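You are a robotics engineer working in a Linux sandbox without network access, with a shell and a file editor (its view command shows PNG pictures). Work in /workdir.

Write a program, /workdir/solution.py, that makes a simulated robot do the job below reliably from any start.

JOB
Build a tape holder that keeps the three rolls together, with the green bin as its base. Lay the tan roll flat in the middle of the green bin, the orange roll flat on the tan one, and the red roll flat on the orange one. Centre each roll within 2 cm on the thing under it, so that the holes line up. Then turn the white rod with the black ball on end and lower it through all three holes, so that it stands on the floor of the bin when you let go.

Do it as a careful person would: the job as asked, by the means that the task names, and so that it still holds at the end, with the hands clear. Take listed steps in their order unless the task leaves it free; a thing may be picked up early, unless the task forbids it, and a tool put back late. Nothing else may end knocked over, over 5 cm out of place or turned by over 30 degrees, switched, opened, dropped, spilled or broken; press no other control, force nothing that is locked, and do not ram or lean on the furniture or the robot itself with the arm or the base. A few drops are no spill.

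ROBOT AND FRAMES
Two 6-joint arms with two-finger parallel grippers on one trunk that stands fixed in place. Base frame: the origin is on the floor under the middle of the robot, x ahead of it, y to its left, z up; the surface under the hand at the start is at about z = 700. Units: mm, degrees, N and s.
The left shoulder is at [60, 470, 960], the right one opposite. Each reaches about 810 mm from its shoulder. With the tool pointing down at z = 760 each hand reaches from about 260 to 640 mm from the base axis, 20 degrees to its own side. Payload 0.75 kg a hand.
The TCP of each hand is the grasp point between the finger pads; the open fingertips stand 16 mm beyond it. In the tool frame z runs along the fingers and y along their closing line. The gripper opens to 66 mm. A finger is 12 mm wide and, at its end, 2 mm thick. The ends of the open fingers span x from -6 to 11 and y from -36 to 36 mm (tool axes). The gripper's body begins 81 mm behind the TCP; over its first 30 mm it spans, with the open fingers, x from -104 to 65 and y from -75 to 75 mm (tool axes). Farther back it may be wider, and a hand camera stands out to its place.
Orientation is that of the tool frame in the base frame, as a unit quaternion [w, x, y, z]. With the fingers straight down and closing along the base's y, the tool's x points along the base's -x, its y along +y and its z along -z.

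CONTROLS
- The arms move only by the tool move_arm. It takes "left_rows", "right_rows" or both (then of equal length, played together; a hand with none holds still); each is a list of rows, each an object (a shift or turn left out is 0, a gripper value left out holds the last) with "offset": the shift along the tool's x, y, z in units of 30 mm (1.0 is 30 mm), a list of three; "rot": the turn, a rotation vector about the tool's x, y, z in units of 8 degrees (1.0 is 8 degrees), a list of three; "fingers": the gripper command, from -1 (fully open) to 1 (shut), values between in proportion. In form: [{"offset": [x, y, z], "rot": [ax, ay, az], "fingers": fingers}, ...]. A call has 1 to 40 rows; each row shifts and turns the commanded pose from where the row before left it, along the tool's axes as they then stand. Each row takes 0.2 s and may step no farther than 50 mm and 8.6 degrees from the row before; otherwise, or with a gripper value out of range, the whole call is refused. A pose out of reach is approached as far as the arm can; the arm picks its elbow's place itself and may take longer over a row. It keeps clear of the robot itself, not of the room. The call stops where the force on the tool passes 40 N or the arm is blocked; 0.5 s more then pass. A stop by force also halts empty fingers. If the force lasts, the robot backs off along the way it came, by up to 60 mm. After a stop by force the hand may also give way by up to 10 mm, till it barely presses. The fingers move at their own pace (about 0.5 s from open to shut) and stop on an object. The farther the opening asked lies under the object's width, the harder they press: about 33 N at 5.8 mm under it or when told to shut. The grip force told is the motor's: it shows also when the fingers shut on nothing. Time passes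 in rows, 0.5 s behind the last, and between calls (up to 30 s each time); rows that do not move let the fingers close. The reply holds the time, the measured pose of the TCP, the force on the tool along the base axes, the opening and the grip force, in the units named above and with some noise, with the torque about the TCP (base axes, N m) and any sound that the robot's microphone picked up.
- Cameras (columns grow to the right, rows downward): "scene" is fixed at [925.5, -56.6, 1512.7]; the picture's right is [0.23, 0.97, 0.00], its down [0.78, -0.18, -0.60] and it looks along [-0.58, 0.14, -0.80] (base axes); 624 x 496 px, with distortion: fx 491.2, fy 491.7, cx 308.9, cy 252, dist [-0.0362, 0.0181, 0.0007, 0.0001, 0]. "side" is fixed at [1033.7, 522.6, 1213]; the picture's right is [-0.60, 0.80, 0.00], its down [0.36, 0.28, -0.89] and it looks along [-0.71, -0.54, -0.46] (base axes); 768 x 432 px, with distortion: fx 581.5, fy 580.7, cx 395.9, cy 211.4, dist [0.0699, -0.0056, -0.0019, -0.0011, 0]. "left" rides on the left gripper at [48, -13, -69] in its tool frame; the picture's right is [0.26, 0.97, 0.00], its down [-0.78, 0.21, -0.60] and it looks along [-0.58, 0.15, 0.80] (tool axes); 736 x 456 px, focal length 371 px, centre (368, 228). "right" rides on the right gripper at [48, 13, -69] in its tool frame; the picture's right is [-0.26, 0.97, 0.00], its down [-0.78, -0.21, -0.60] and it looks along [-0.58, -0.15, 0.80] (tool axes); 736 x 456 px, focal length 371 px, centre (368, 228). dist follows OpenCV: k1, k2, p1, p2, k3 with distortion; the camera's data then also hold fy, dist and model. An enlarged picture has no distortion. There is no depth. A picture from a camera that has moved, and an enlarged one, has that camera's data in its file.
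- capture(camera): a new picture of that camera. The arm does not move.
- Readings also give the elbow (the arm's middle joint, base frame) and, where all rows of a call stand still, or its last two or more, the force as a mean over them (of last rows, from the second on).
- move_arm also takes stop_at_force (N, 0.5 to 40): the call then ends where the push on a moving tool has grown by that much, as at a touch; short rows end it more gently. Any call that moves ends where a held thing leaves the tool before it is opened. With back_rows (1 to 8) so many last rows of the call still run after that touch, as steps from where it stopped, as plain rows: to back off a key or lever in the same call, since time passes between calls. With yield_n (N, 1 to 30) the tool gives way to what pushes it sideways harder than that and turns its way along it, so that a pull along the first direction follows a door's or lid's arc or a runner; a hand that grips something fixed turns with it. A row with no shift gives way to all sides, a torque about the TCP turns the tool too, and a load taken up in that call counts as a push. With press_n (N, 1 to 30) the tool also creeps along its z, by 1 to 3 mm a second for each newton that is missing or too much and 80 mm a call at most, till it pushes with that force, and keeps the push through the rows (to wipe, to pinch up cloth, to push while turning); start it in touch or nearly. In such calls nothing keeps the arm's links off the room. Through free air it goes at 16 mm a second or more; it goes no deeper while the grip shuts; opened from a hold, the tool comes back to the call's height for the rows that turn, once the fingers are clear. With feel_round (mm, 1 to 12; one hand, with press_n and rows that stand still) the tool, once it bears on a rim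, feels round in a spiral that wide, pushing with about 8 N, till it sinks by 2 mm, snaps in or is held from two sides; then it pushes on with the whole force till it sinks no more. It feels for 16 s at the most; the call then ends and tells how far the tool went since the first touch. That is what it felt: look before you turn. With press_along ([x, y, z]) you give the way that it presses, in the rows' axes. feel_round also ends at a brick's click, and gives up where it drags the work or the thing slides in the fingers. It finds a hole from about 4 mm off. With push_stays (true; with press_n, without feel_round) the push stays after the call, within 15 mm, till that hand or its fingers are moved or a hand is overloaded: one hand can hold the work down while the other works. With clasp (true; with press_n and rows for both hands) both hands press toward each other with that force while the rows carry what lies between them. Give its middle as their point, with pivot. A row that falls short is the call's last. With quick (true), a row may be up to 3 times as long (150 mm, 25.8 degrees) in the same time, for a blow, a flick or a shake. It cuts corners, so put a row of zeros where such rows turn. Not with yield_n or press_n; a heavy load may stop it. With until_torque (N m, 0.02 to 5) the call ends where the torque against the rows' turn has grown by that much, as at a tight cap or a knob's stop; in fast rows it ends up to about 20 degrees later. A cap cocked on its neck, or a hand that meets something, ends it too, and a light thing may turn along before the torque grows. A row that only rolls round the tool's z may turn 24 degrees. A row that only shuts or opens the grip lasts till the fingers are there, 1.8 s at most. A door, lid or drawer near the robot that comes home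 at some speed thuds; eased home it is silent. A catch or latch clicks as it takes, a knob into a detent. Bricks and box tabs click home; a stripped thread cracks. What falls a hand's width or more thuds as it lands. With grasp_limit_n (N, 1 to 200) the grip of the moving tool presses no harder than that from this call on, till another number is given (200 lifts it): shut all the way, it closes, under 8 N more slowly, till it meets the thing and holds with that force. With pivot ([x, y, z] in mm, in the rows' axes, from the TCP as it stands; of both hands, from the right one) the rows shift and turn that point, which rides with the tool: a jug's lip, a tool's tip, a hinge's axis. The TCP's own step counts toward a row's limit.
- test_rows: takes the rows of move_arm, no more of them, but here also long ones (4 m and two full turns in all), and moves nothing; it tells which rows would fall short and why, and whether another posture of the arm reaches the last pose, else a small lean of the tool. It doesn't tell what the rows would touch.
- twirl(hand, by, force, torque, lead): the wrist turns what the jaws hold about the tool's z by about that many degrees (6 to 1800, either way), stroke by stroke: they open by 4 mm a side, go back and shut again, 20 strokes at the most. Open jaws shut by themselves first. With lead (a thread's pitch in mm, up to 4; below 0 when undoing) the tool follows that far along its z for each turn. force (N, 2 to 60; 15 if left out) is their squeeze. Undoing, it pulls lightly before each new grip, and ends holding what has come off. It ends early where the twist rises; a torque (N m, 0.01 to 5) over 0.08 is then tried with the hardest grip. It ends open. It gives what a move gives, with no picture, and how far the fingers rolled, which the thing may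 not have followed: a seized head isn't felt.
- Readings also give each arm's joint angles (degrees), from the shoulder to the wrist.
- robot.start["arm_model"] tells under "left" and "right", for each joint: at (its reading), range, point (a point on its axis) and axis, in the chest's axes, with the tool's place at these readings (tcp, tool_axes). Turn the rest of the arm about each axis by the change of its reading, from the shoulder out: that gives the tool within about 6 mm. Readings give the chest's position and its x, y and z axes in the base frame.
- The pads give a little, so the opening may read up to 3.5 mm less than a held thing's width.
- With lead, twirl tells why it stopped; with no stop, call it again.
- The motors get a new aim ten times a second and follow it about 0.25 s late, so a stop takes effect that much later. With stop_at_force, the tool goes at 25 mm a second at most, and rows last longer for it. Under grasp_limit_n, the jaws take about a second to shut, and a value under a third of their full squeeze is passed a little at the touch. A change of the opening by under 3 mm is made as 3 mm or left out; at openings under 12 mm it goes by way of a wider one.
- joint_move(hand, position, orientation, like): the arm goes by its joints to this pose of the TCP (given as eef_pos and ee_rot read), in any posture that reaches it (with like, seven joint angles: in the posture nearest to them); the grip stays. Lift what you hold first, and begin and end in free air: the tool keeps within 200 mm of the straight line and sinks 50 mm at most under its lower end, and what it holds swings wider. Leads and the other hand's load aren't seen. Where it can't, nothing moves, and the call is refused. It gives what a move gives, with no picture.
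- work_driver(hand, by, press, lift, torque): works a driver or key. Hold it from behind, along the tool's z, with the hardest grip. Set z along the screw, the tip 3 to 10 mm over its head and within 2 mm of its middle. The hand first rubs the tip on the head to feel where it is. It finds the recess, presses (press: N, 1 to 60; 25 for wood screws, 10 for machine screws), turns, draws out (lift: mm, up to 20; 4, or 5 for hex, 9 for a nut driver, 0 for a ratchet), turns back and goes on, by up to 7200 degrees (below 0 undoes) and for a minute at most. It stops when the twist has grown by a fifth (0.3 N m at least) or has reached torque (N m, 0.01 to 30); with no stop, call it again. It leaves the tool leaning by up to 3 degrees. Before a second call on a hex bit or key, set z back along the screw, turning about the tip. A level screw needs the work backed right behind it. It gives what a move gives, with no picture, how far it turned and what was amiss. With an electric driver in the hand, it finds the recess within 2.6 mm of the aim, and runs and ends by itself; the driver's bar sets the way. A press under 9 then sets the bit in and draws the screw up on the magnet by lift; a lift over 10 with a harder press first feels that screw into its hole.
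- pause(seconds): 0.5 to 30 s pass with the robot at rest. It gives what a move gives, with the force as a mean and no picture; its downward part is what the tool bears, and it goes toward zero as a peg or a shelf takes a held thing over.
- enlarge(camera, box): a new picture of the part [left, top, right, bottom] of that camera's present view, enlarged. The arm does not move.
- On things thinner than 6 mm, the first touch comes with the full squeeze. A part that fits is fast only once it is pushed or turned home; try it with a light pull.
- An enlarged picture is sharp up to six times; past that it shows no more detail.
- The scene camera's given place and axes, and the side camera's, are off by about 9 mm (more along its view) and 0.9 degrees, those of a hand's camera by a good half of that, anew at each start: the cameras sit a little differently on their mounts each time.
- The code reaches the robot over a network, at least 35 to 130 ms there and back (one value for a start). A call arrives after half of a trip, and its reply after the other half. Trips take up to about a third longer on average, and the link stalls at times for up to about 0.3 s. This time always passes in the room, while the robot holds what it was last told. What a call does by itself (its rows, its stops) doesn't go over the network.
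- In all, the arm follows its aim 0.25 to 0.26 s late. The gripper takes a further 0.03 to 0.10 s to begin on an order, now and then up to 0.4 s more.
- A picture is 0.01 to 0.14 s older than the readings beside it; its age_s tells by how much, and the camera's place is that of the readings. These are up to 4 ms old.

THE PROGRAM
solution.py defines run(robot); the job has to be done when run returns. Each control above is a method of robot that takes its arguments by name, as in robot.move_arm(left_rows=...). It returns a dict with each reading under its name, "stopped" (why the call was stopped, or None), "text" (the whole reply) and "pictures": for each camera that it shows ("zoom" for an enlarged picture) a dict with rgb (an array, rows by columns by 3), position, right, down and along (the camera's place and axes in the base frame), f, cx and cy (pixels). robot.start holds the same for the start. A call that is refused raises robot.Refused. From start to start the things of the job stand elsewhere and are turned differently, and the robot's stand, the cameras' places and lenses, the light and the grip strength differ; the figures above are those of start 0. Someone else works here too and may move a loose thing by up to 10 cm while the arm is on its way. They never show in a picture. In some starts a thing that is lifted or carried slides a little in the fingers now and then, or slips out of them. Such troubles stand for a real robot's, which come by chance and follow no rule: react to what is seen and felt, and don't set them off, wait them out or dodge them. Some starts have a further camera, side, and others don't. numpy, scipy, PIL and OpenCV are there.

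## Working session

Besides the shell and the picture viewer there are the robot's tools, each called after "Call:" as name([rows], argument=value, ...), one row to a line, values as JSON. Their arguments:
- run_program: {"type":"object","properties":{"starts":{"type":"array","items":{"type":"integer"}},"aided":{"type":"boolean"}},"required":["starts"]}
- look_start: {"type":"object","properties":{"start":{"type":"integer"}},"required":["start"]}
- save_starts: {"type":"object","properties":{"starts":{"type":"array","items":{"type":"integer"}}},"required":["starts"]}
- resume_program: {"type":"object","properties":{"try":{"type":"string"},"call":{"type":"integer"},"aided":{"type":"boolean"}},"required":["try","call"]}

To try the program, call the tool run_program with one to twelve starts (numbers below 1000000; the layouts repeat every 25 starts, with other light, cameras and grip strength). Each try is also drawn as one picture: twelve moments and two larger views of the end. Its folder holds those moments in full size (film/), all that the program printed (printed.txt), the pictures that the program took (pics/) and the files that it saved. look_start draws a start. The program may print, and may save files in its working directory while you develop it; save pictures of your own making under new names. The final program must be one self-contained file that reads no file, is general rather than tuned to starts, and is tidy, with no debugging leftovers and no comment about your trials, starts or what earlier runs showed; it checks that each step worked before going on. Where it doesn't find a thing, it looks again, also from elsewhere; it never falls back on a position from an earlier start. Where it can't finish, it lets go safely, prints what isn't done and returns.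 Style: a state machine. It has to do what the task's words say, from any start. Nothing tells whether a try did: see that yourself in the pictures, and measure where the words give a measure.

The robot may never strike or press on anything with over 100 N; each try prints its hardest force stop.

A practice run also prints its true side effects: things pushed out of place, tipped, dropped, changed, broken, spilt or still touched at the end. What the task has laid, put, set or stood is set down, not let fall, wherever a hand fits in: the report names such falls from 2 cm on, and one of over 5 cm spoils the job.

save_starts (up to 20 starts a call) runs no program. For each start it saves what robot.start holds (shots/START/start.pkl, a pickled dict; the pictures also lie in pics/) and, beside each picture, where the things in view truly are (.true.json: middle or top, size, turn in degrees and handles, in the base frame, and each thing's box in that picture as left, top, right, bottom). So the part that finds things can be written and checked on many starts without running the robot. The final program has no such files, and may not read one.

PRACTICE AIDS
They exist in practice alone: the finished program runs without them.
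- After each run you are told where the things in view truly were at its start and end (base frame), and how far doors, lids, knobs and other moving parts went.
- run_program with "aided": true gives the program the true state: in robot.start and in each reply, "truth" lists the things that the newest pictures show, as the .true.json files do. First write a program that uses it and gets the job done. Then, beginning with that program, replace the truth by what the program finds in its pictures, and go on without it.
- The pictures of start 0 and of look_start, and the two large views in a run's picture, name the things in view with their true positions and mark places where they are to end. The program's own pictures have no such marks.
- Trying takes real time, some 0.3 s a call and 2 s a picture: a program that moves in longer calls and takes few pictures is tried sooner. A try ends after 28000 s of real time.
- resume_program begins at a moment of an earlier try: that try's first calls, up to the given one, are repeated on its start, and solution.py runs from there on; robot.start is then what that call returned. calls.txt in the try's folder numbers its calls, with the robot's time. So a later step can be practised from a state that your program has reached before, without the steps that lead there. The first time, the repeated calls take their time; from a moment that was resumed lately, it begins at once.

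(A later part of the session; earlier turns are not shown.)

View /workdir/dev/m0.png

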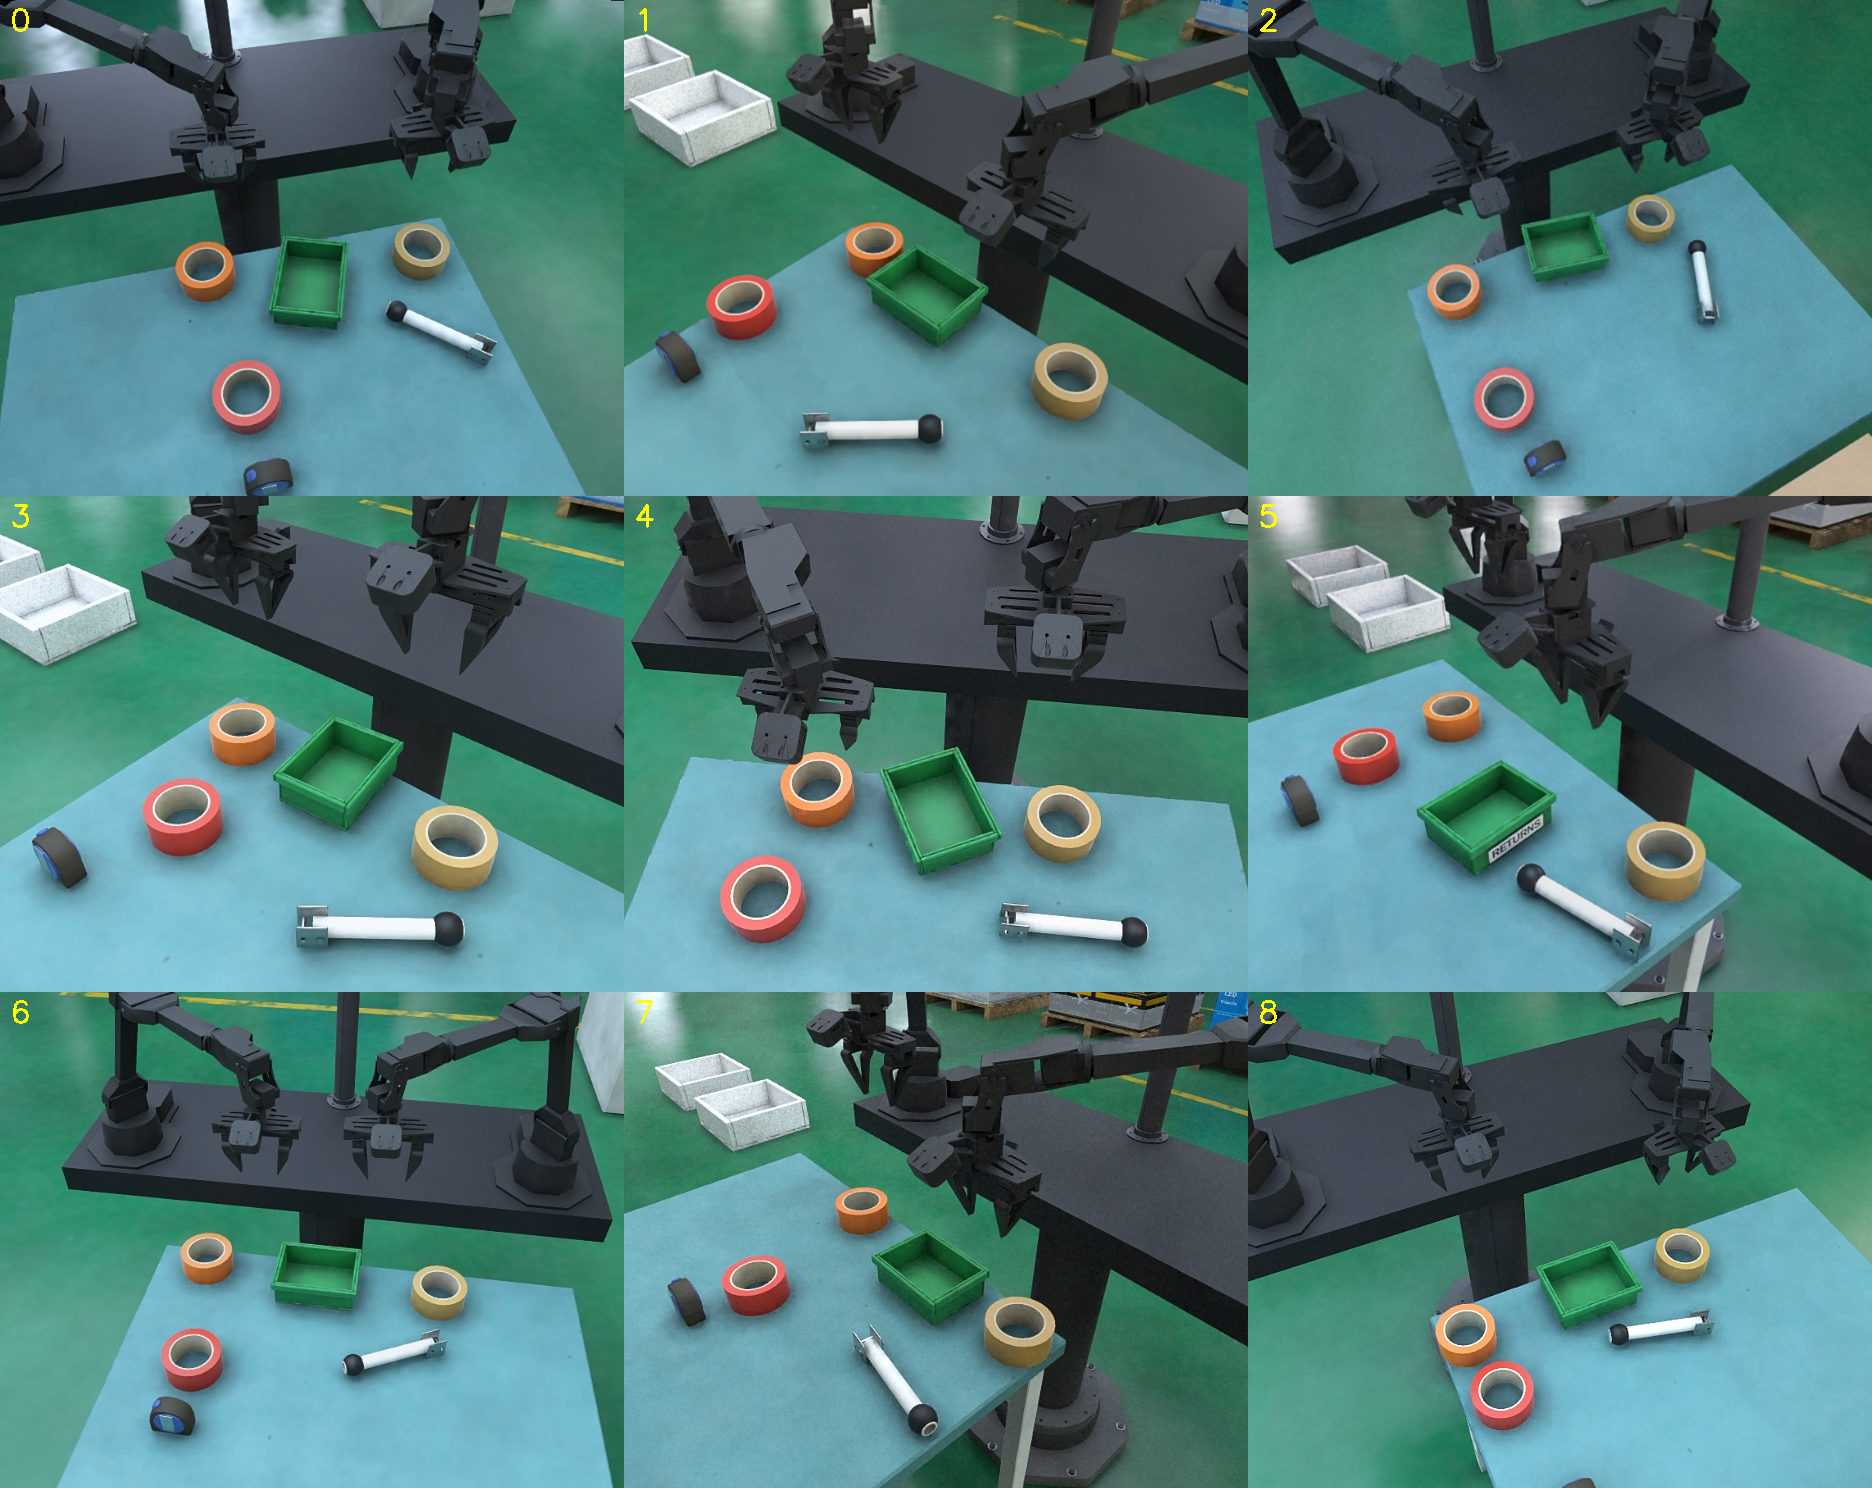

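View /workdir/dev/m1.png

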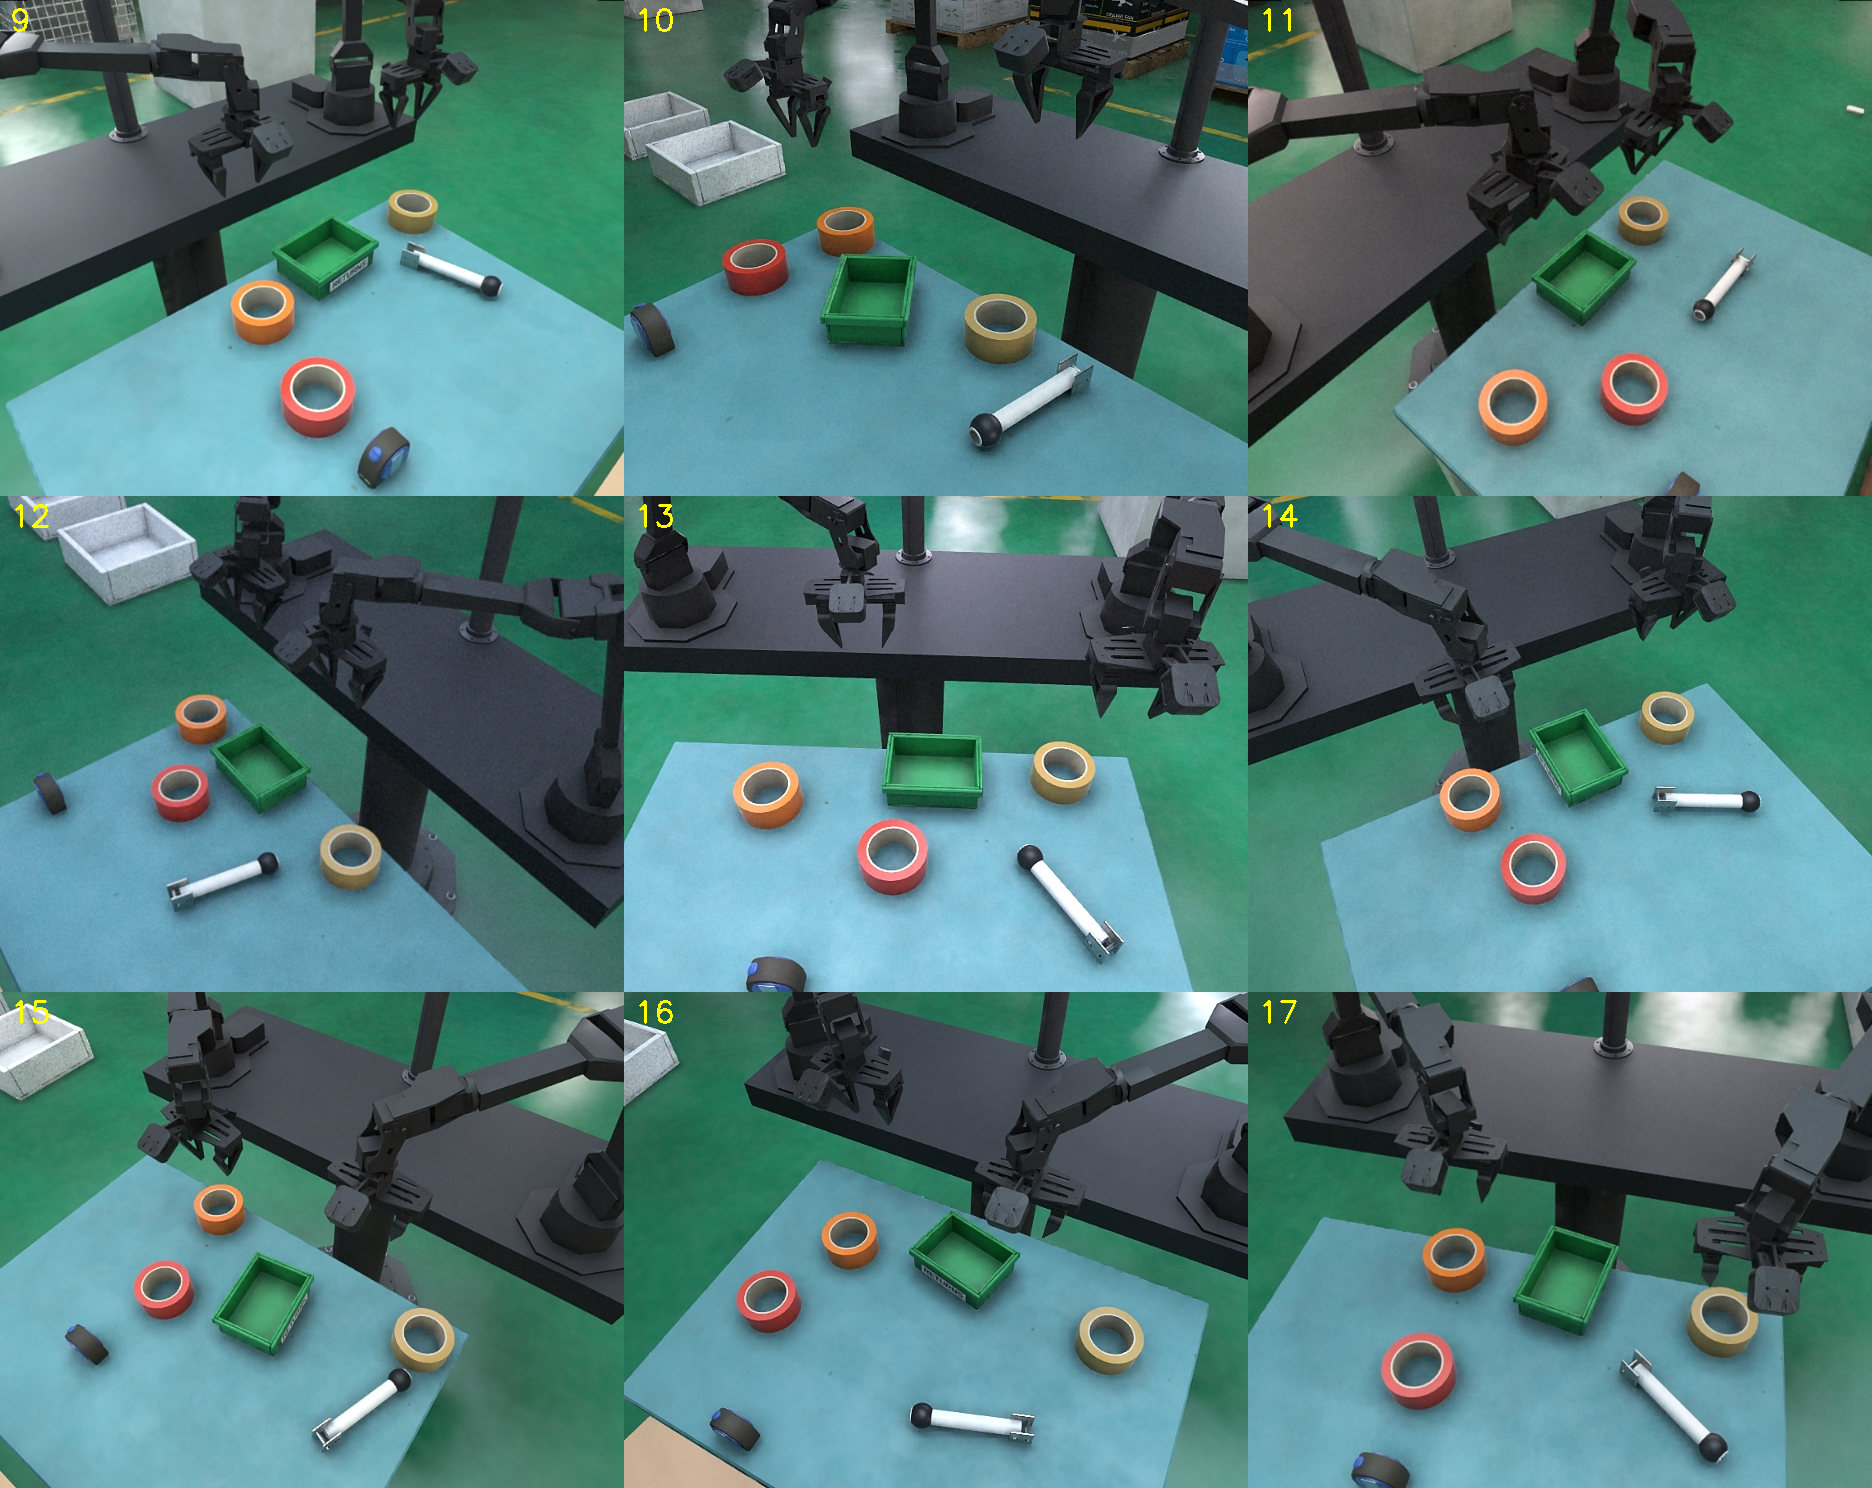

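View /workdir/dev/m2.png

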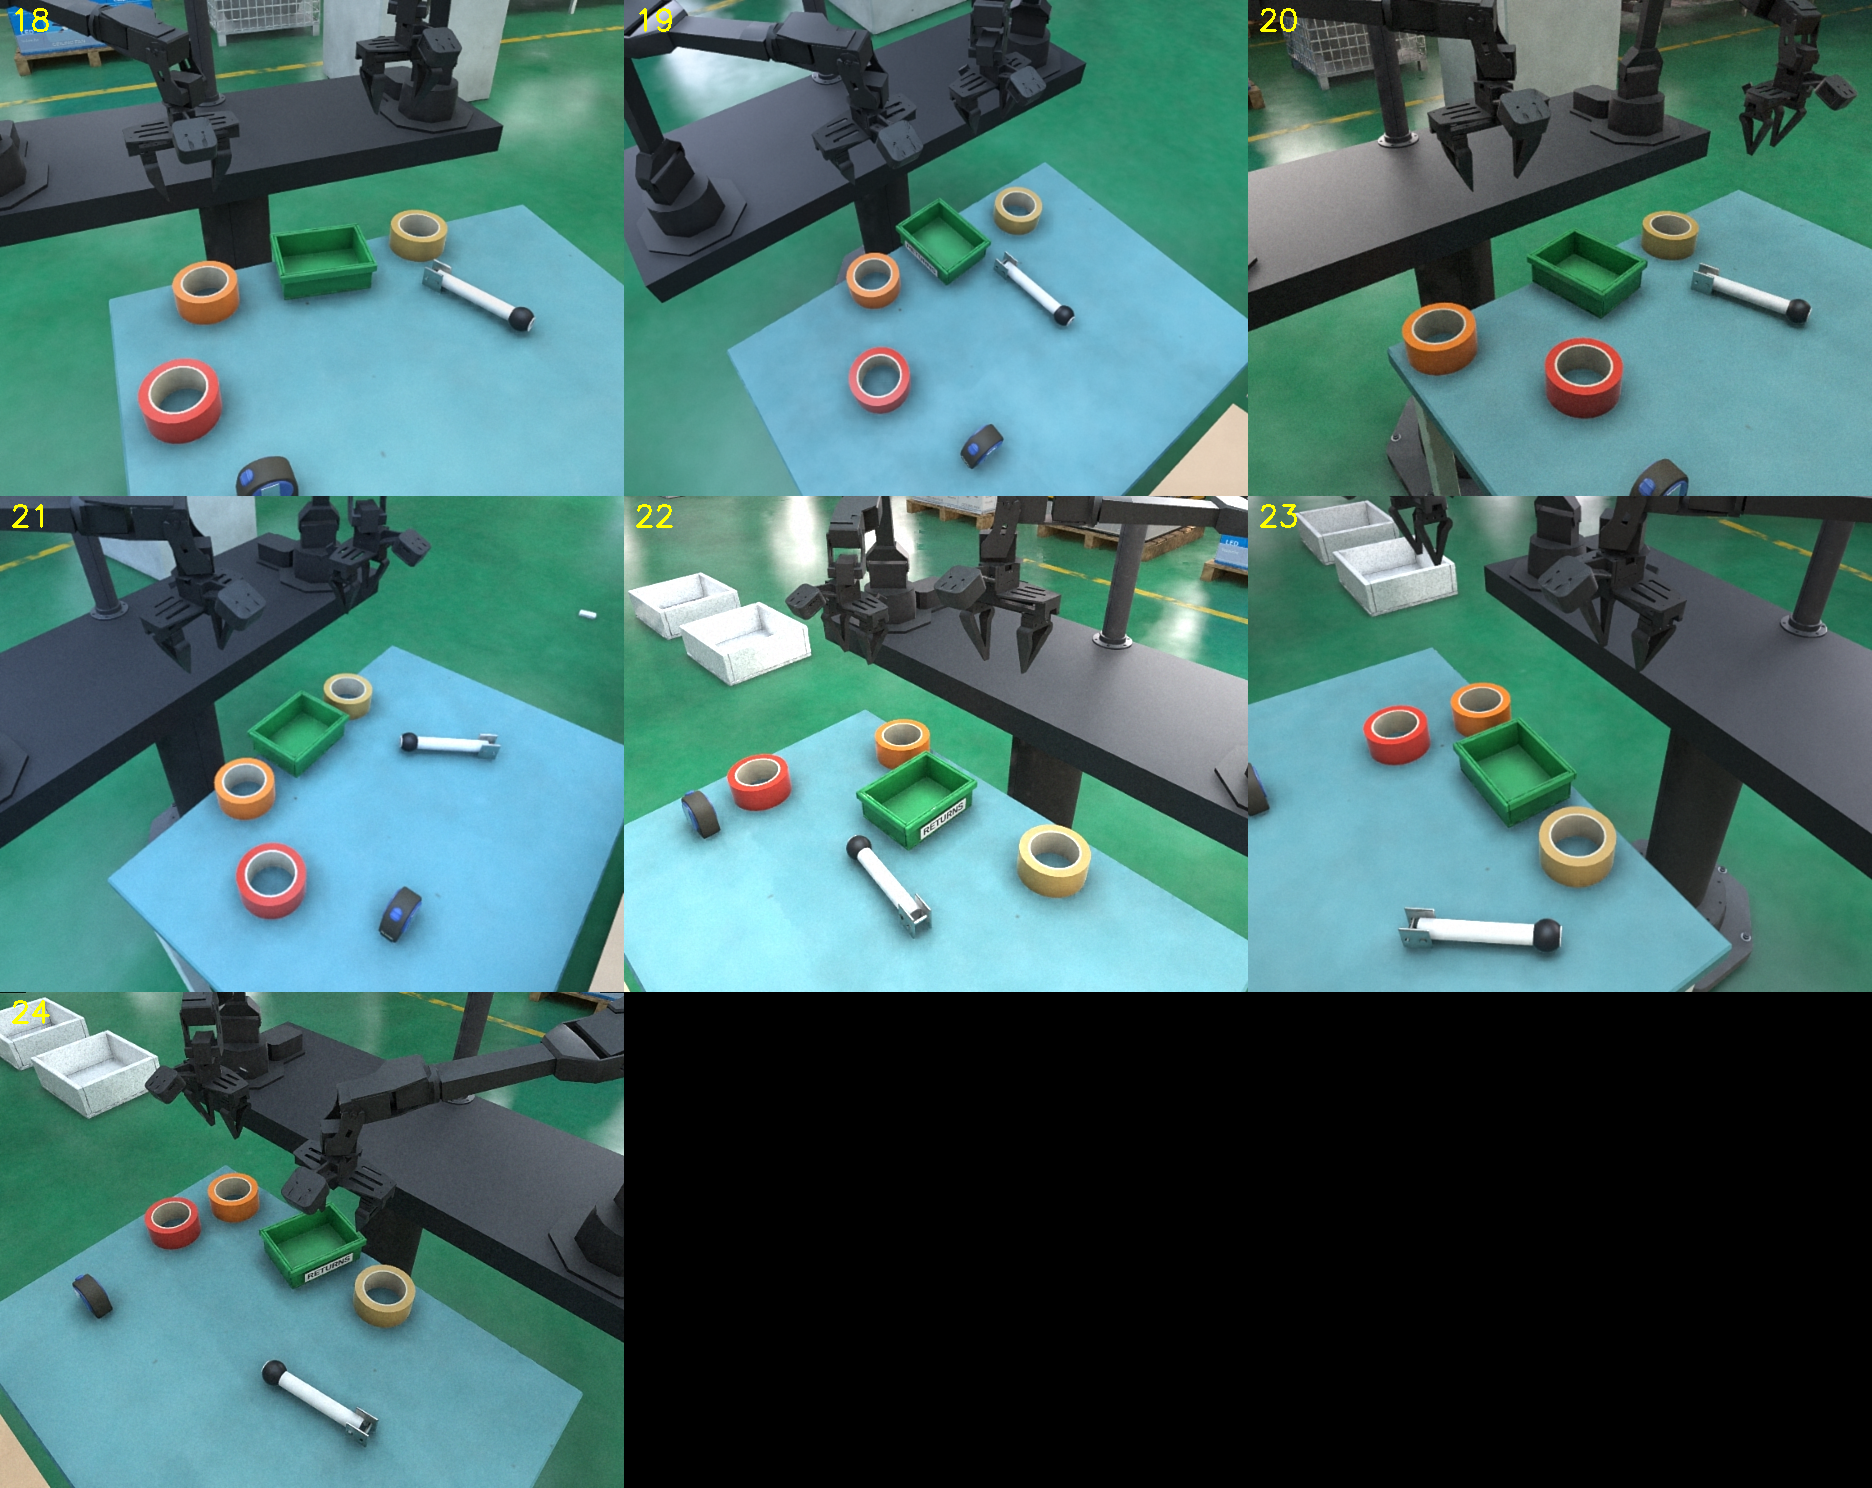

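```bash
cd /workdir && cat > solution.py <<'E'
import pickle, time, numpy as np
def run(robot):
    log=[]
    s=robot.start
    print([k for k in s]); print(s.get('truth'))
    def rec(tag,r):
        print('==',tag,{k:(list(v) if k=='pictures' else v) for k,v in r.items() if k not in('truth','arm_model')})
        log.append((tag,r))
    for box in ([260,225,360,340],[385,215,460,290],[380,290,505,375],[170,235,245,310],[205,355,290,440]):
        rec('zoom',robot.enlarge(camera='scene',box=box))
    for box in ([325,205,480,325],[420,310,520,432],[505,270,610,370]):
        rec('zoom',robot.enlarge(camera='side',box=box))
    rec('zoomL',robot.enlarge(camera='left',box=[220,110,390,290]))
    rec('move',robot.move_arm(left_rows=[{'offset':[0,0,1]}]*2))
    rec('pause',robot.pause(seconds=1))
    rec('test',robot.test_rows(left_rows=[{'offset':[-20,0,1]}]))
    rec('test',robot.test_rows(left_rows=[{'offset':[-1,0,1]}]))
    rec('cap',robot.capture(camera='left'))
    rec('shut',robot.move_arm(left_rows=[{'fingers':1}]))
    rec('half',robot.move_arm(left_rows=[{'fingers':0}]))
    rec('jm',robot.joint_move(hand='left',position=[420,200,900],orientation=[0,0,1,0]))
    pickle.dump(log,open('log.pkl','wb'))
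E
```

```text
(no output)
```

Call:
run_program(starts=[0], aided=true)

```text
start 0: the program ran to its end; ended at 6 s after 17 calls; force stops 0; side effects: none; picture: runs/003_start0/film.png
truly, at the start (base frame, mm): tape roll middle [399.0, 306.0, 724.0], turned 146.0 degrees; first green parts bin top [425.0, 69.0, 706.0], turned 160.0 degrees; marking tape roll middle [349.0, -123.0, 725.0], turned 112.0 degrees; warning tape roll middle [617.0, -86.0, 724.0], turned 74.0 degrees; downrod middle [574.0, 274.0, 721.0], turned -132.0 degrees; parts bin middle [425.0, 69.0, 730.0], turned 160.0 degrees
truly, at the end (base frame, mm): tape roll middle [399.0, 306.0, 724.0], turned 146.0 degrees; first green parts bin top [425.0, 69.0, 706.0], turned 160.0 degrees; marking tape roll middle [349.0, -123.0, 725.0], turned 112.0 degrees; warning tape roll middle [617.0, -86.0, 724.0], turned 74.0 degrees; downrod middle [574.0, 274.0, 721.0], turned -132.0 degrees; parts bin middle [425.0, 69.0, 730.0], turned 160.0 degrees
ts allow a turn about the tool's z of: [200.0, -140.0]\nchest position: [-0.0, -0.1, 960.0]\nchest axes: [[1.0, 0.0, 0.0], [0.0, 1.0, 0.0], [0.0, 0.0, 1.0]]", 'time': 5.2, 'left_eef_pos': [403.1, 275.8, 911.5], 'left_ee_rot': [-0.001, 0.002, 1.0, 0.001], 'left_force': [-3.5, 1.6, 2.9], 'left_mean force': [-1.51, 0.68, 4.03], 'left_moment': [-0.06, 0.17, 0.09], 'left_width': 32.9, 'left_grip_force': 0.1, 'left_joint angles': [29.5, 12.6, 0.0, 102.7, 0.0, 64.8, 29.2], 'left_elbow': [168.1, 409.0, 1239.9], 'right_eef_pos': [285.0, -51.8, 909.9], 'right_ee_rot': [-0.003, 0.0, 1.0, -0.005], 'right_force': [1.5, 2.8, 1.7], 'right_mean force': [1.48, 2.86, 1.03], 'right_moment': [-0.22, 0.17, -0.01], 'right_width': 65.9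, 'right_grip_force': 0.0, 'right_joint angles': [61.7, 27.4, 0.0, 79.9, 0.0, 73.3, 61.6], 'right_elbow': [149.9, -302.0, 1198.9], "left joints allow a turn about the tool's z of": [200.0, -140.0], 'chest position': [-0.0, -0.1, 960.0], 'chest axes': [[1.0, 0.0, 0.0], [0.0, 1.0, 0.0], [0.0, 0.0, 1.0]], 'pictures': []}
== jm {'stopped': None, 'text': 'time: 6.2\nleft_eef_pos: [417.3, 203.4, 894.5]\nleft_ee_rot: [-0.004, 0.002, 1.0, 0.004]\nleft_force: [-12.1, 8.6, -2.1]\nleft_moment: [-0.28, -0.27, -0.04]\nleft_width: 32.9\nleft_grip_force: 0.2\nleft_joint angles: [36.7, 23.0, 0.0, 90.2, -0.1, 67.3, 36.5]\nleft_elbow: [198.0, 367.1, 1213.0]\nright_eef_pos: [285.0, -51.8, 909.9]\nright_ee_rot: [-0.003, 0.0, 1.0, -0.005]\nright_force: [1.2, 2.7, 2.6]\nright_moment: [-0.24, 0.16, 0.02]\nright_width: 65.9\nright_grip_force: 0.1\nright_joint angles: [61.7, 27.4, 0.0, 79.9, 0.0, 73.3, 61.7]\nright_elbow: [149.9, -302.0, 1198.9]\nchest position: [-0.0, -0.1, 960.0]\nchest axes: [[1.0, 0.0, 0.0], [0.0, 1.0, 0.0], [0.0, 0.0, 1.0]]', 'time': 6.2, 'left_eef_pos': [417.3, 203.4, 894.5], 'left_ee_rot': [-0.004, 0.002, 1.0, 0.004], 'left_force': [-12.1, 8.6, -2.1], 'left_moment': [-0.28, -0.27, -0.04], 'left_width': 32.9, 'left_grip_force': 0.2, 'left_joint angles': [36.7, 23.0, 0.0, 90.2, -0.1, 67.3, 36.5], 'left_elbow': [198.0, 367.1, 1213.0], 'right_eef_pos': [285.0, -51.8, 909.9], 'right_ee_rot': [-0.003, 0.0, 1.0, -0.005], 'right_force': [1.2, 2.7, 2.6], 'right_moment': [-0.24, 0.16, 0.02], 'right_width': 65.9, 'right_grip_force': 0.1, 'right_joint angles': [61.7, 27.4, 0.0, 79.9, 0.0, 73.3, 61.7], 'right_elbow': [149.9, -302.0, 1198.9], 'chest position': [-0.0, -0.1, 960.0], 'chest axes': [[1.0, 0.0, 0.0], [0.0, 1.0, 0.0], [0.0, 0.0, 1.0]], 'pictures': []}
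```

```bash
cd /workdir && ls -R runs/003_start0 && cat runs/003_start0/calls.txt && python3 -c "
import pickle
L=pickle.load(open('runs/003_start0/log.pkl','rb'))
for t,r in L:
    print('==',t,list(r.get('pictures',{})), [k for k in r][:40] if t in('test',) else '')
    print(r['text'] if t not in ('zoom',) else r['text'][:200])
    for c,p in r.get('pictures',{}).items():
        print(c,{a:(b.shape if a=='rgb' else b) for a,b in p.items()})
" | cut -c1-400 | grep -v -e '^right_' -e '^chest' | head -150
```

```text
runs/003_start0:
calls.txt
film
film.png
log.pkl
pics
printed.txt
solution.py

runs/003_start0/film:
00_0s.png
01_0s.png
02_0s.png
03_5s.png
04_5s.png
05_5s.png
06_5s.png
07_5s.png
08_5s.png
09_6s.png
10_6s.png
11_6s.png

runs/003_start0/pics:
000_left.json
000_left.png
000_right.json
000_right.png
000_scene.json
000_scene.png
000_side.json
000_side.png
001_zoom.json
001_zoom.png
002_zoom.json
002_zoom.png
003_zoom.json
003_zoom.png
004_zoom.json
004_zoom.png
005_zoom.json
005_zoom.png
006_zoom.json
006_zoom.png
007_zoom.json
007_zoom.png
008_zoom.json
008_zoom.png
009_zoom.json
009_zoom.png
014_left.json
014_left.png
1 0.1 s enlarge
2 0.1 s enlarge
3 0.2 s enlarge
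4 0.2 s enlarge
5 0.3 s enlarge
6 0.3 s enlarge
7 0.4 s enlarge
8 0.4 s enlarge
9 0.5 s enlarge
10 1.5 s move_arm
11 3.0 s pause
12 3.0 s test_rows
13 3.1 s test_rows
14 3.1 s capture
15 4.3 s move_arm
16 5.2 s move_arm
17 6.2 s joint_move
== zoom ['zoom'] 
4.32 times; it has an f, cx and cy of its own
zoom {'position': array([ 925.5,  -56.6, 1512.7]), 'right': array([0.2285, 0.9736, 0.    ]), 'down': array([ 0.78  , -0.183 , -0.5985]), 'along': array([-0.5826,  0.1367, -0.8011]), 'f': 2120.3, 'cx': 307.1, 'cy': 116.5, 'age_s': 0.086, 'rgb': (497, 624, 3)}
== zoom ['zoom'] 
6.61 times; it has an f, cx and cy of its own
zoom {'position': array([ 925.5,  -56.6, 1512.7]), 'right': array([0.2285, 0.9736, 0.    ]), 'down': array([ 0.78  , -0.183 , -0.5985]), 'along': array([-0.5826,  0.1367, -0.8011]), 'f': 3246.6, 'cx': -440.6, 'cy': 245.2, 'age_s': 0.113, 'rgb': (497, 624, 3)}
== zoom ['zoom'] 
4.94 times; it has an f, cx and cy of its own
zoom {'position': array([ 925.5,  -56.6, 1512.7]), 'right': array([0.2285, 0.9736, 0.    ]), 'down': array([ 0.78  , -0.183 , -0.5985]), 'along': array([-0.5826,  0.1367, -0.8011]), 'f': 2426.8, 'cx': -351.4, 'cy': -150.8, 'age_s': 0.097, 'rgb': (497, 624, 3)}
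== zoom ['zoom'] 
6.61 times; it has an f, cx and cy of its own
zoom {'position': array([ 925.5,  -56.6, 1512.7]), 'right': array([0.2285, 0.9736, 0.    ]), 'down': array([ 0.78  , -0.183 , -0.5985]), 'along': array([-0.5826,  0.1367, -0.8011]), 'f': 3246.6, 'cx': 983.9, 'cy': 112.8, 'age_s': 0.113, 'rgb': (497, 624, 3)}
== zoom ['zoom'] 
5.79 times; it has an f, cx and cy of its own
zoom {'position': array([ 925.5,  -56.6, 1512.7]), 'right': array([0.2285, 0.9736, 0.    ]), 'down': array([ 0.78  , -0.183 , -0.5985]), 'along': array([-0.5826,  0.1367, -0.8011]), 'f': 2842.7, 'cx': 669.0, 'cy': -596.1, 'age_s': 0.097, 'rgb': (497, 624, 3)}
== zoom ['zoom'] 
3.63 times; it has an f, cx and cy of its own
zoom {'position': array([1033.7,  522.6, 1213. ]), 'right': array([-0.6033,  0.7975,  0.    ]), 'down': array([ 0.3643,  0.2756, -0.8896]), 'along': array([-0.7095, -0.5367, -0.4568]), 'f': 2108.7, 'cx': 360.0, 'cy': 23.1, 'age_s': 0.083, 'rgb': (435, 768, 3)}
== zoom ['zoom'] 
3.60 times; it has an f, cx and cy of its own
zoom {'position': array([1033.7,  522.6, 1213. ]), 'right': array([-0.6033,  0.7975,  0.    ]), 'down': array([ 0.3643,  0.2756, -0.8896]), 'along': array([-0.7095, -0.5367, -0.4568]), 'f': 2094.6, 'cx': 118.1, 'cy': -354.6, 'age_s': 0.1, 'rgb': (435, 768, 3)}
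== zoom ['zoom'] 
4.37 times; it has an f, cx and cy of its own
zoom {'position': array([1033.7,  522.6, 1213. ]), 'right': array([-0.6033,  0.7975,  0.    ]), 'down': array([ 0.3643,  0.2756, -0.8896]), 'along': array([-0.7095, -0.5367, -0.4568]), 'f': 2540.4, 'cx': -317.0, 'cy': -255.0, 'age_s': 0.084, 'rgb': (435, 768, 3)}
== zoomL ['zoom'] 
2.53 times; it has an f, cx and cy of its own
zoom {'position': array([ 355.3,  263.3, 1036.8]), 'right': array([-0.2524,  0.9676,  0.0088]), 'down': array([0.7829, 0.1989, 0.5894]), 'along': array([ 0.5685,  0.1556, -0.8078]), 'f': 939.5, 'cx': 527.6, 'cy': 298.9, 'age_s': 0.108, 'rgb': (456, 736, 3)}
== move [] 
time: 1.5
left_eef_pos: [403.7, 275.2, 914.3]
left_ee_rot: [0.0, 0.002, 1.0, 0.0]
left_force: [2.0, -2.5, 5.8]
left_moment: [0.06, 0.36, 0.03]
left_width: 65.9
left_grip_force: 0.1
left_joint angles: [29.5, 12.5, 0.0, 102.4, 0.0, 65.2, 29.2]
left_elbow: [167.0, 408.8, 1240.0]
left joints allow a turn about the tool's z of: [200.0, -140.0]
== pause [] 
time: 3.0
left_eef_pos: [403.8, 275.4, 913.1]
left_ee_rot: [0.0, 0.002, 1.0, 0.0]
left_force: [1.0, -1.0, 5.8]
left_mean force: [1.59, -1.27, 5.47]
left_moment: [0.12, 0.41, 0.07]
left_width: 65.9
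left_grip_force: 0.0
left_joint angles: [29.5, 12.5, 0.0, 102.5, 0.0, 65.0, 29.2]
left_elbow: [167.0, 408.8, 1240.0]
== test [] ['stopped', 'text', 'left hand would fall short', 'truth', 'pictures']
left hand would fall short: row 1 (row 1: the arm is stretched; short by 388.0 mm and 0.0 degrees; no clear posture reaches the last pose from here)
== test [] ['stopped', 'text', 'every row is in reach', 'truth', 'pictures']
every row is in reach
== cap ['left'] 
taken
left {'position': array([355.3, 263.4, 981.9]), 'right': array([-2.521e-01,  9.677e-01,  9.000e-04]), 'down': array([0.7771, 0.2019, 0.5961]), 'along': array([ 0.5767,  0.151 , -0.8029]), 'f': 370.9, 'cx': 368.0, 'cy': 228.0, 'age_s': 0.11, 'rgb': (456, 736, 3)}
== shut [] 
time: 4.3
left_eef_pos: [403.2, 275.8, 912.2]
left_ee_rot: [0.0, 0.002, 1.0, 0.0]
left_force: [0.9, -1.5, 6.3]
left_mean force: [1.95, -1.82, 6.03]
left_moment: [0.08, 0.44, 0.07]
left_width: 0.0
left_grip_force: 24.3
left_joint angles: [29.5, 12.6, 0.0, 102.7, 0.0, 64.8, 29.2]
left_elbow: [167.0, 408.8, 1240.0]
left joints allow a turn about the tool's z of: [200.0, -140.0]
== half [] 
time: 5.2
left_eef_pos: [403.1, 275.8, 911.5]
left_ee_rot: [-0.001, 0.002, 1.0, 0.001]
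left_force: [-3.5, 1.6, 2.9]
left_mean force: [-1.51, 0.68, 4.03]
left_moment: [-0.06, 0.17, 0.09]
left_width: 32.9
left_grip_force: 0.1
left_joint angles: [29.5, 12.6, 0.0, 102.7, 0.0, 64.8, 29.2]
left_elbow: [168.1, 409.0, 1239.9]
left joints allow a turn about the tool's z of: [200.0, -140.0]
== jm [] 
time: 6.2
left_eef_pos: [417.3, 203.4, 894.5]
left_ee_rot: [-0.004, 0.002, 1.0, 0.004]
left_force: [-12.1, 8.6, -2.1]
left_moment: [-0.28, -0.27, -0.04]
left_width: 32.9
left_grip_force: 0.2
left_joint angles: [36.7, 23.0, 0.0, 90.2, -0.1, 67.3, 36.5]
left_elbow: [198.0, 367.1, 1213.0]
```

```bash
cd /workdir && cat > dev/mont.py <<'E'
import sys,cv2,numpy as np
def mont(ims,cols,out,labels=None,scale=1.0):
    ims=[cv2.resize(i,None,fx=scale,fy=scale,interpolation=cv2.INTER_AREA) if scale!=1 else i.copy() for i in ims]
    h=max(i.shape[0] for i in ims);w=max(i.shape[1] for i in ims)
    rows=(len(ims)+cols-1)//cols
    M=np.zeros((rows*h,cols*w,3),np.uint8)
    for k,i in enumerate(ims):
        if labels: cv2.putText(i,str(labels[k]),(5,18),0,0.6,(0,255,255),2)
        M[k//cols*h:k//cols*h+i.shape[0],k%cols*w:k%cols*w+i.shape[1]]=i
    cv2.imwrite(out,M)
if __name__=='__main__':
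    out,cols,scale=sys.argv[1],int(sys.argv[2]),float(sys.argv[3])
    fs=sys.argv[4:]
    mont([cv2.imread(f) for f in fs],cols,out,[f.split('/')[-1][:-4] for f in fs],scale)
E
python3 dev/mont.py dev/a.png 3 0.9 runs/003_start0/pics/00[1-9]_zoom.png
```

```text
(no output)
```

View /workdir/dev/a.png

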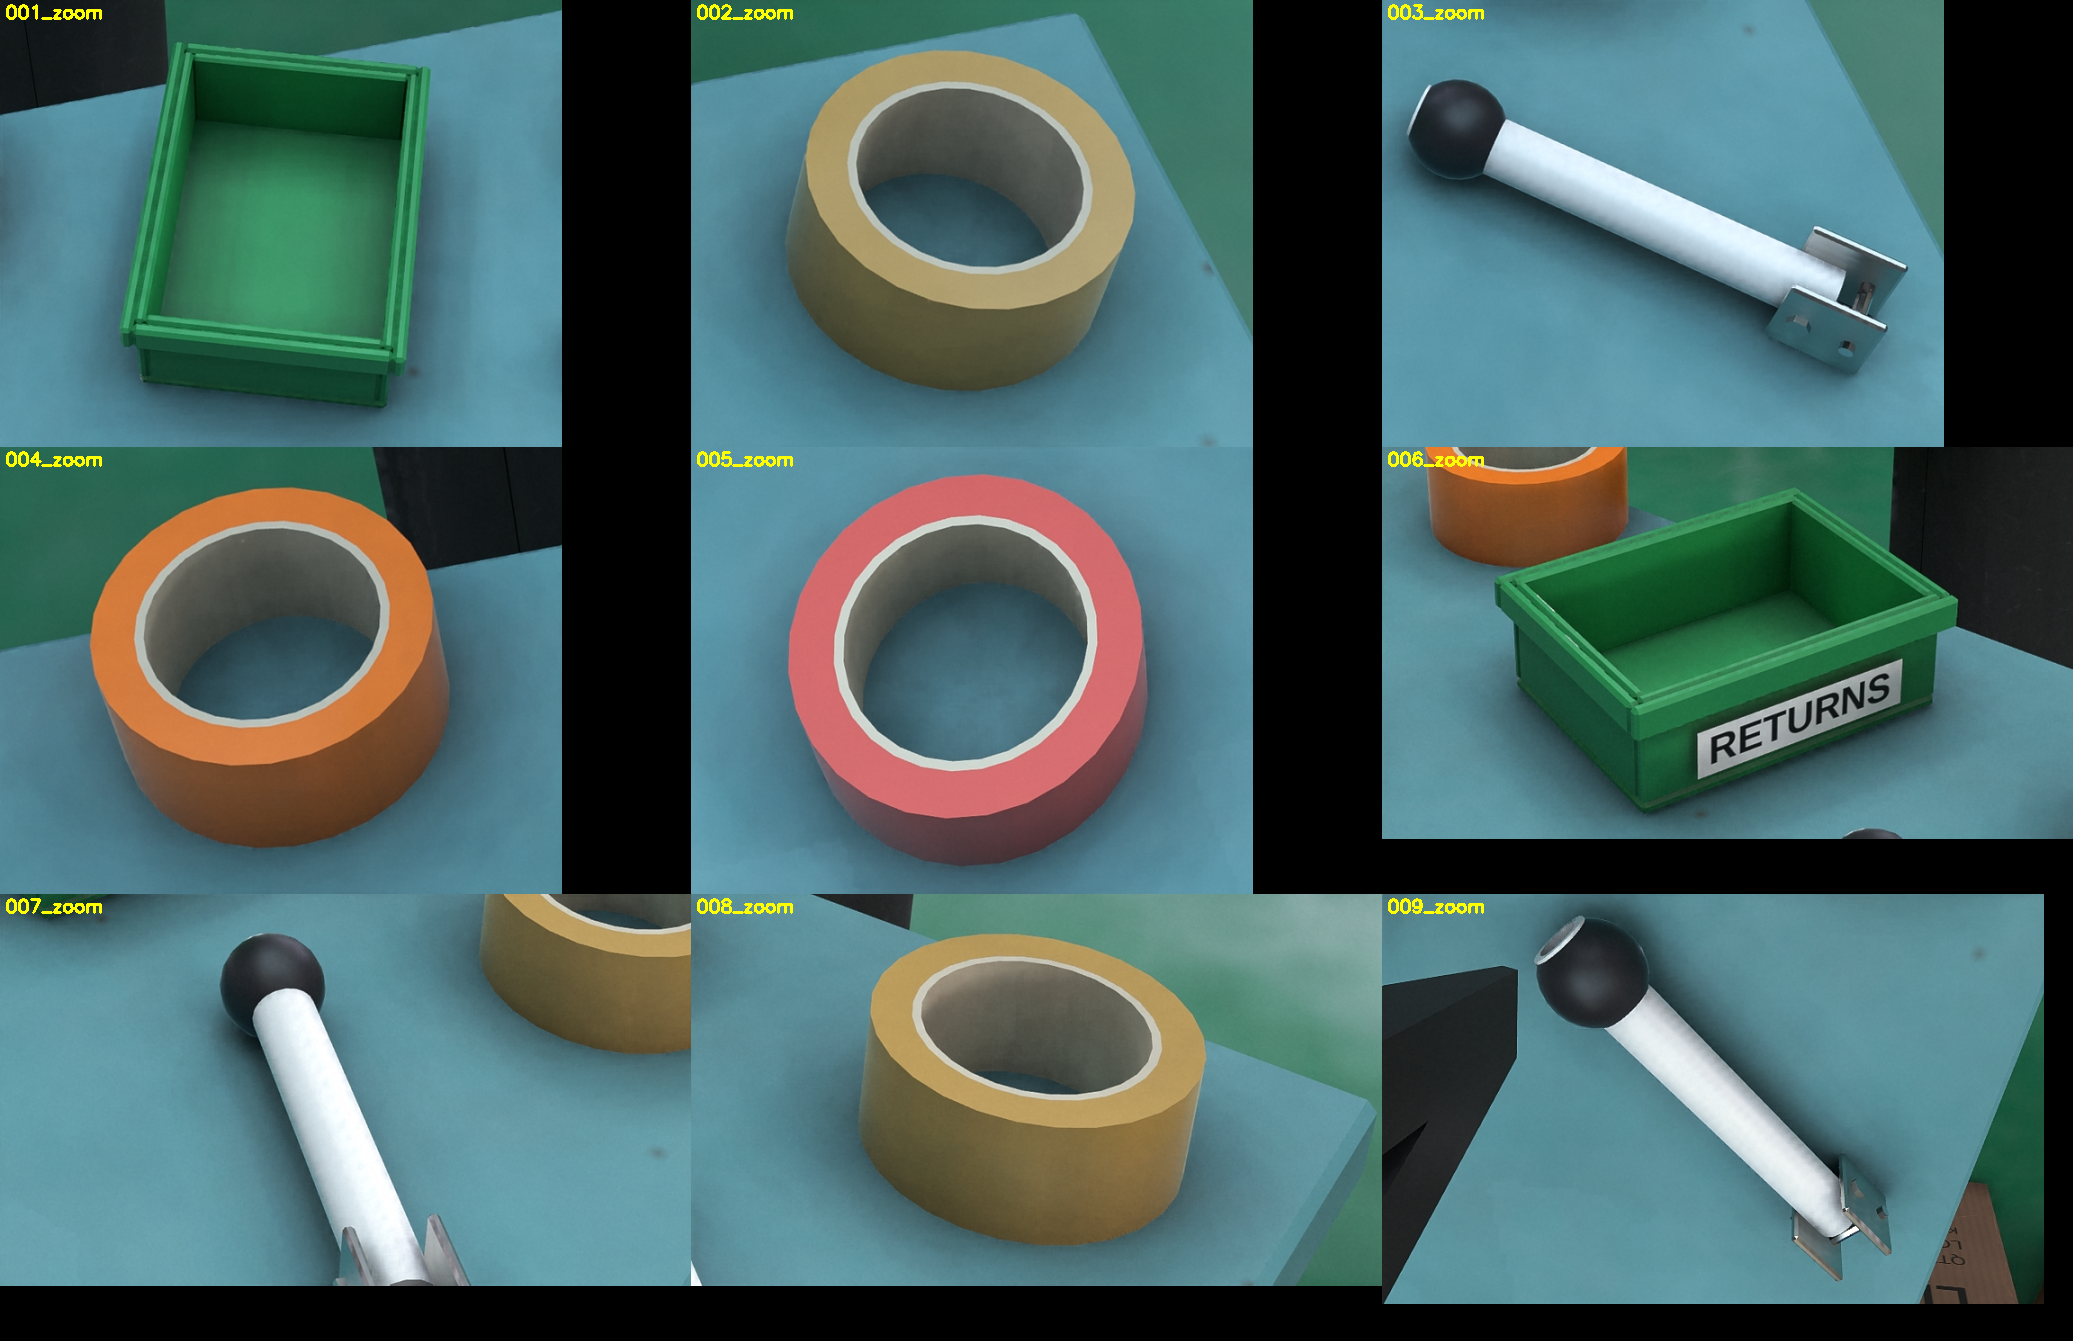

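```bash
cd /workdir && cat > dev/mot.py <<'E'
import pickle, time, numpy as np
from scipy.spatial.transform import Rotation as Rot
def quat2R(q): return Rot.from_quat([q[1],q[2],q[3],q[0]]).as_matrix()
def R2quat(R):
    q=Rot.from_matrix(R).as_quat(); return [q[3],q[0],q[1],q[2]]
def rv(v): return Rot.from_rotvec(v).as_matrix()
DOWN=np.diag([-1.,1,-1])
def ori(yaw=0,tilt=0,roll=0):
    return rv([0,0,np.radians(yaw)])@DOWN@rv([0,-np.radians(tilt),0])@rv([np.radians(roll),0,0])
class Rig:
    def __init__(s,robot):
        s.robot=robot; s.last=robot.start; s.log=[]
        s.cmd={h:(np.array(s.last[h+'_eef_pos']),quat2R(s.last[h+'_ee_rot'])) for h in('left','right')}
        s.rec('start',robot.start)
    def rec(s,tag,r,**k):
        s.log.append(dict(tag=tag,r=r,cmd=dict(s.cmd),last=s.last,**k))
        return r
    def pose(s,h): return np.array(s.last[h+'_eef_pos']),quat2R(s.last[h+'_ee_rot'])
    def go(s,h,p,R=None,step=25,astep=6,fingers=None,tag='go',hold=0,**kw):
        p0,R0=s.cmd[h]; p=np.array(p,float)
        if R is None: R=R0
        w=Rot.from_matrix(R0.T@R).as_rotvec()
        n=int(max(1,np.ceil(np.linalg.norm(p-p0)/step),np.ceil(np.degrees(np.linalg.norm(w))/astep)))
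        rows=[]
        for i in range(n):
            Ri=R0@rv(w*i/n)
            row={'offset':list(map(float,Ri.T@(p-p0)/n/30)),'rot':list(map(float,np.degrees(w)/n/8))}
            if fingers is not None: row['fingers']=fingers
            rows.append(row)
        rows+=[{'offset':[0,0,0]}]*hold
        for i in range(0,len(rows),40):
            s.last=s.robot.move_arm(**{h+'_rows':rows[i:i+40]},**kw)
        s.cmd[h]=(p,R)
        s.rec(tag,s.last)
        pm,Rm=s.pose(h)
        print(tag,h,'t',s.last['time'],'cmd',p.round(1),'err',(pm-p).round(1),np.degrees(Rot.from_matrix(Rm@R.T).as_rotvec()).round(1),'F',s.last[h+'_force'],'w',s.last[h+'_width'],s.last[h+'_grip_force'],s.last['stopped'])
        return s.last
    def grip(s,h,f,**kw):
        s.last=s.robot.move_arm(**{h+'_rows':[{'fingers':f}]},**kw); s.rec('grip',s.last)
        print('grip',s.last[h+'_width'],s.last[h+'_grip_force'],s.last['stopped'])
    def cap(s,c,tag='cap'): return s.rec(tag,s.robot.capture(camera=c),cam=c)
    def zoom(s,c,X,rad,tag='zoom'):
        p=s.robot.start['pictures'][c]; d=np.array(X)-p['position']; z=d@p['along']
        u=p['cx']+p['f']*(d@p['right'])/z; v=p['cy']+p['f']*(d@p['down'])/z; r=p['f']*rad/z
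        H,W=p['rgb'].shape[:2]
        box=[int(max(0,u-r)),int(max(0,v-r)),int(min(W,u+r)),int(min(H,v+r))]
        try: return s.rec(tag,s.robot.enlarge(camera=c,box=box),cam=c,box=box)
        except s.robot.Refused as e: print('refused',e)
    def save(s): pickle.dump(s.log,open('log.pkl','wb'))
E
cat dev/mot.py - > solution.py <<'E'
def run(robot):
    g=Rig(robot)
    T={t['name']:t for t in robot.start['truth']}
    print(T)
    b=np.array(T['parts bin']['centre'])
    for c in('scene','side'):
        for n,rad in(('parts bin',125),('tape roll',75),('marking tape roll',75),('warning tape roll',75),('downrod',120)):
            g.zoom(c,T[n]['centre'],rad)
    g.go('right',[300,-400,950],ori())
    for (d,yaw,tilt,roll) in [((0,0,200),0,0,0),((0,0,150),0,0,0),((0,0,100),0,0,0),((0,0,150),-45,0,0),((0,0,150),-90,0,0),((0,0,150),-135,0,0),((0,0,150),45,0,0),((0,0,150),90,0,0),((0,0,150),-45,25,0),((0,0,150),-45,-25,0),((0,0,150),-45,-45,0),((0,0,150),-45,0,20),((0,0,150),0,0,0)]:
        g.go('left',b+d,ori(yaw,tilt,roll)); g.cap('left')
    g.grip('left',1); g.cap('left'); g.zoom('scene',b+[0,0,190],110); g.zoom('side',b+[0,0,190],110)
    g.grip('left',0); g.cap('left')
    g.grip('left',-1)
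    p=b+[0,0,150.]
    for ax in range(3):
        for dd in (2,2,2,2,2,-2,-2,-2,-2,-2):
            p=p+np.eye(3)[ax]*dd
            g.go('left',p,tag='small')
        g.cap('left')
    g.save()
E
```

```text
(no output)
```

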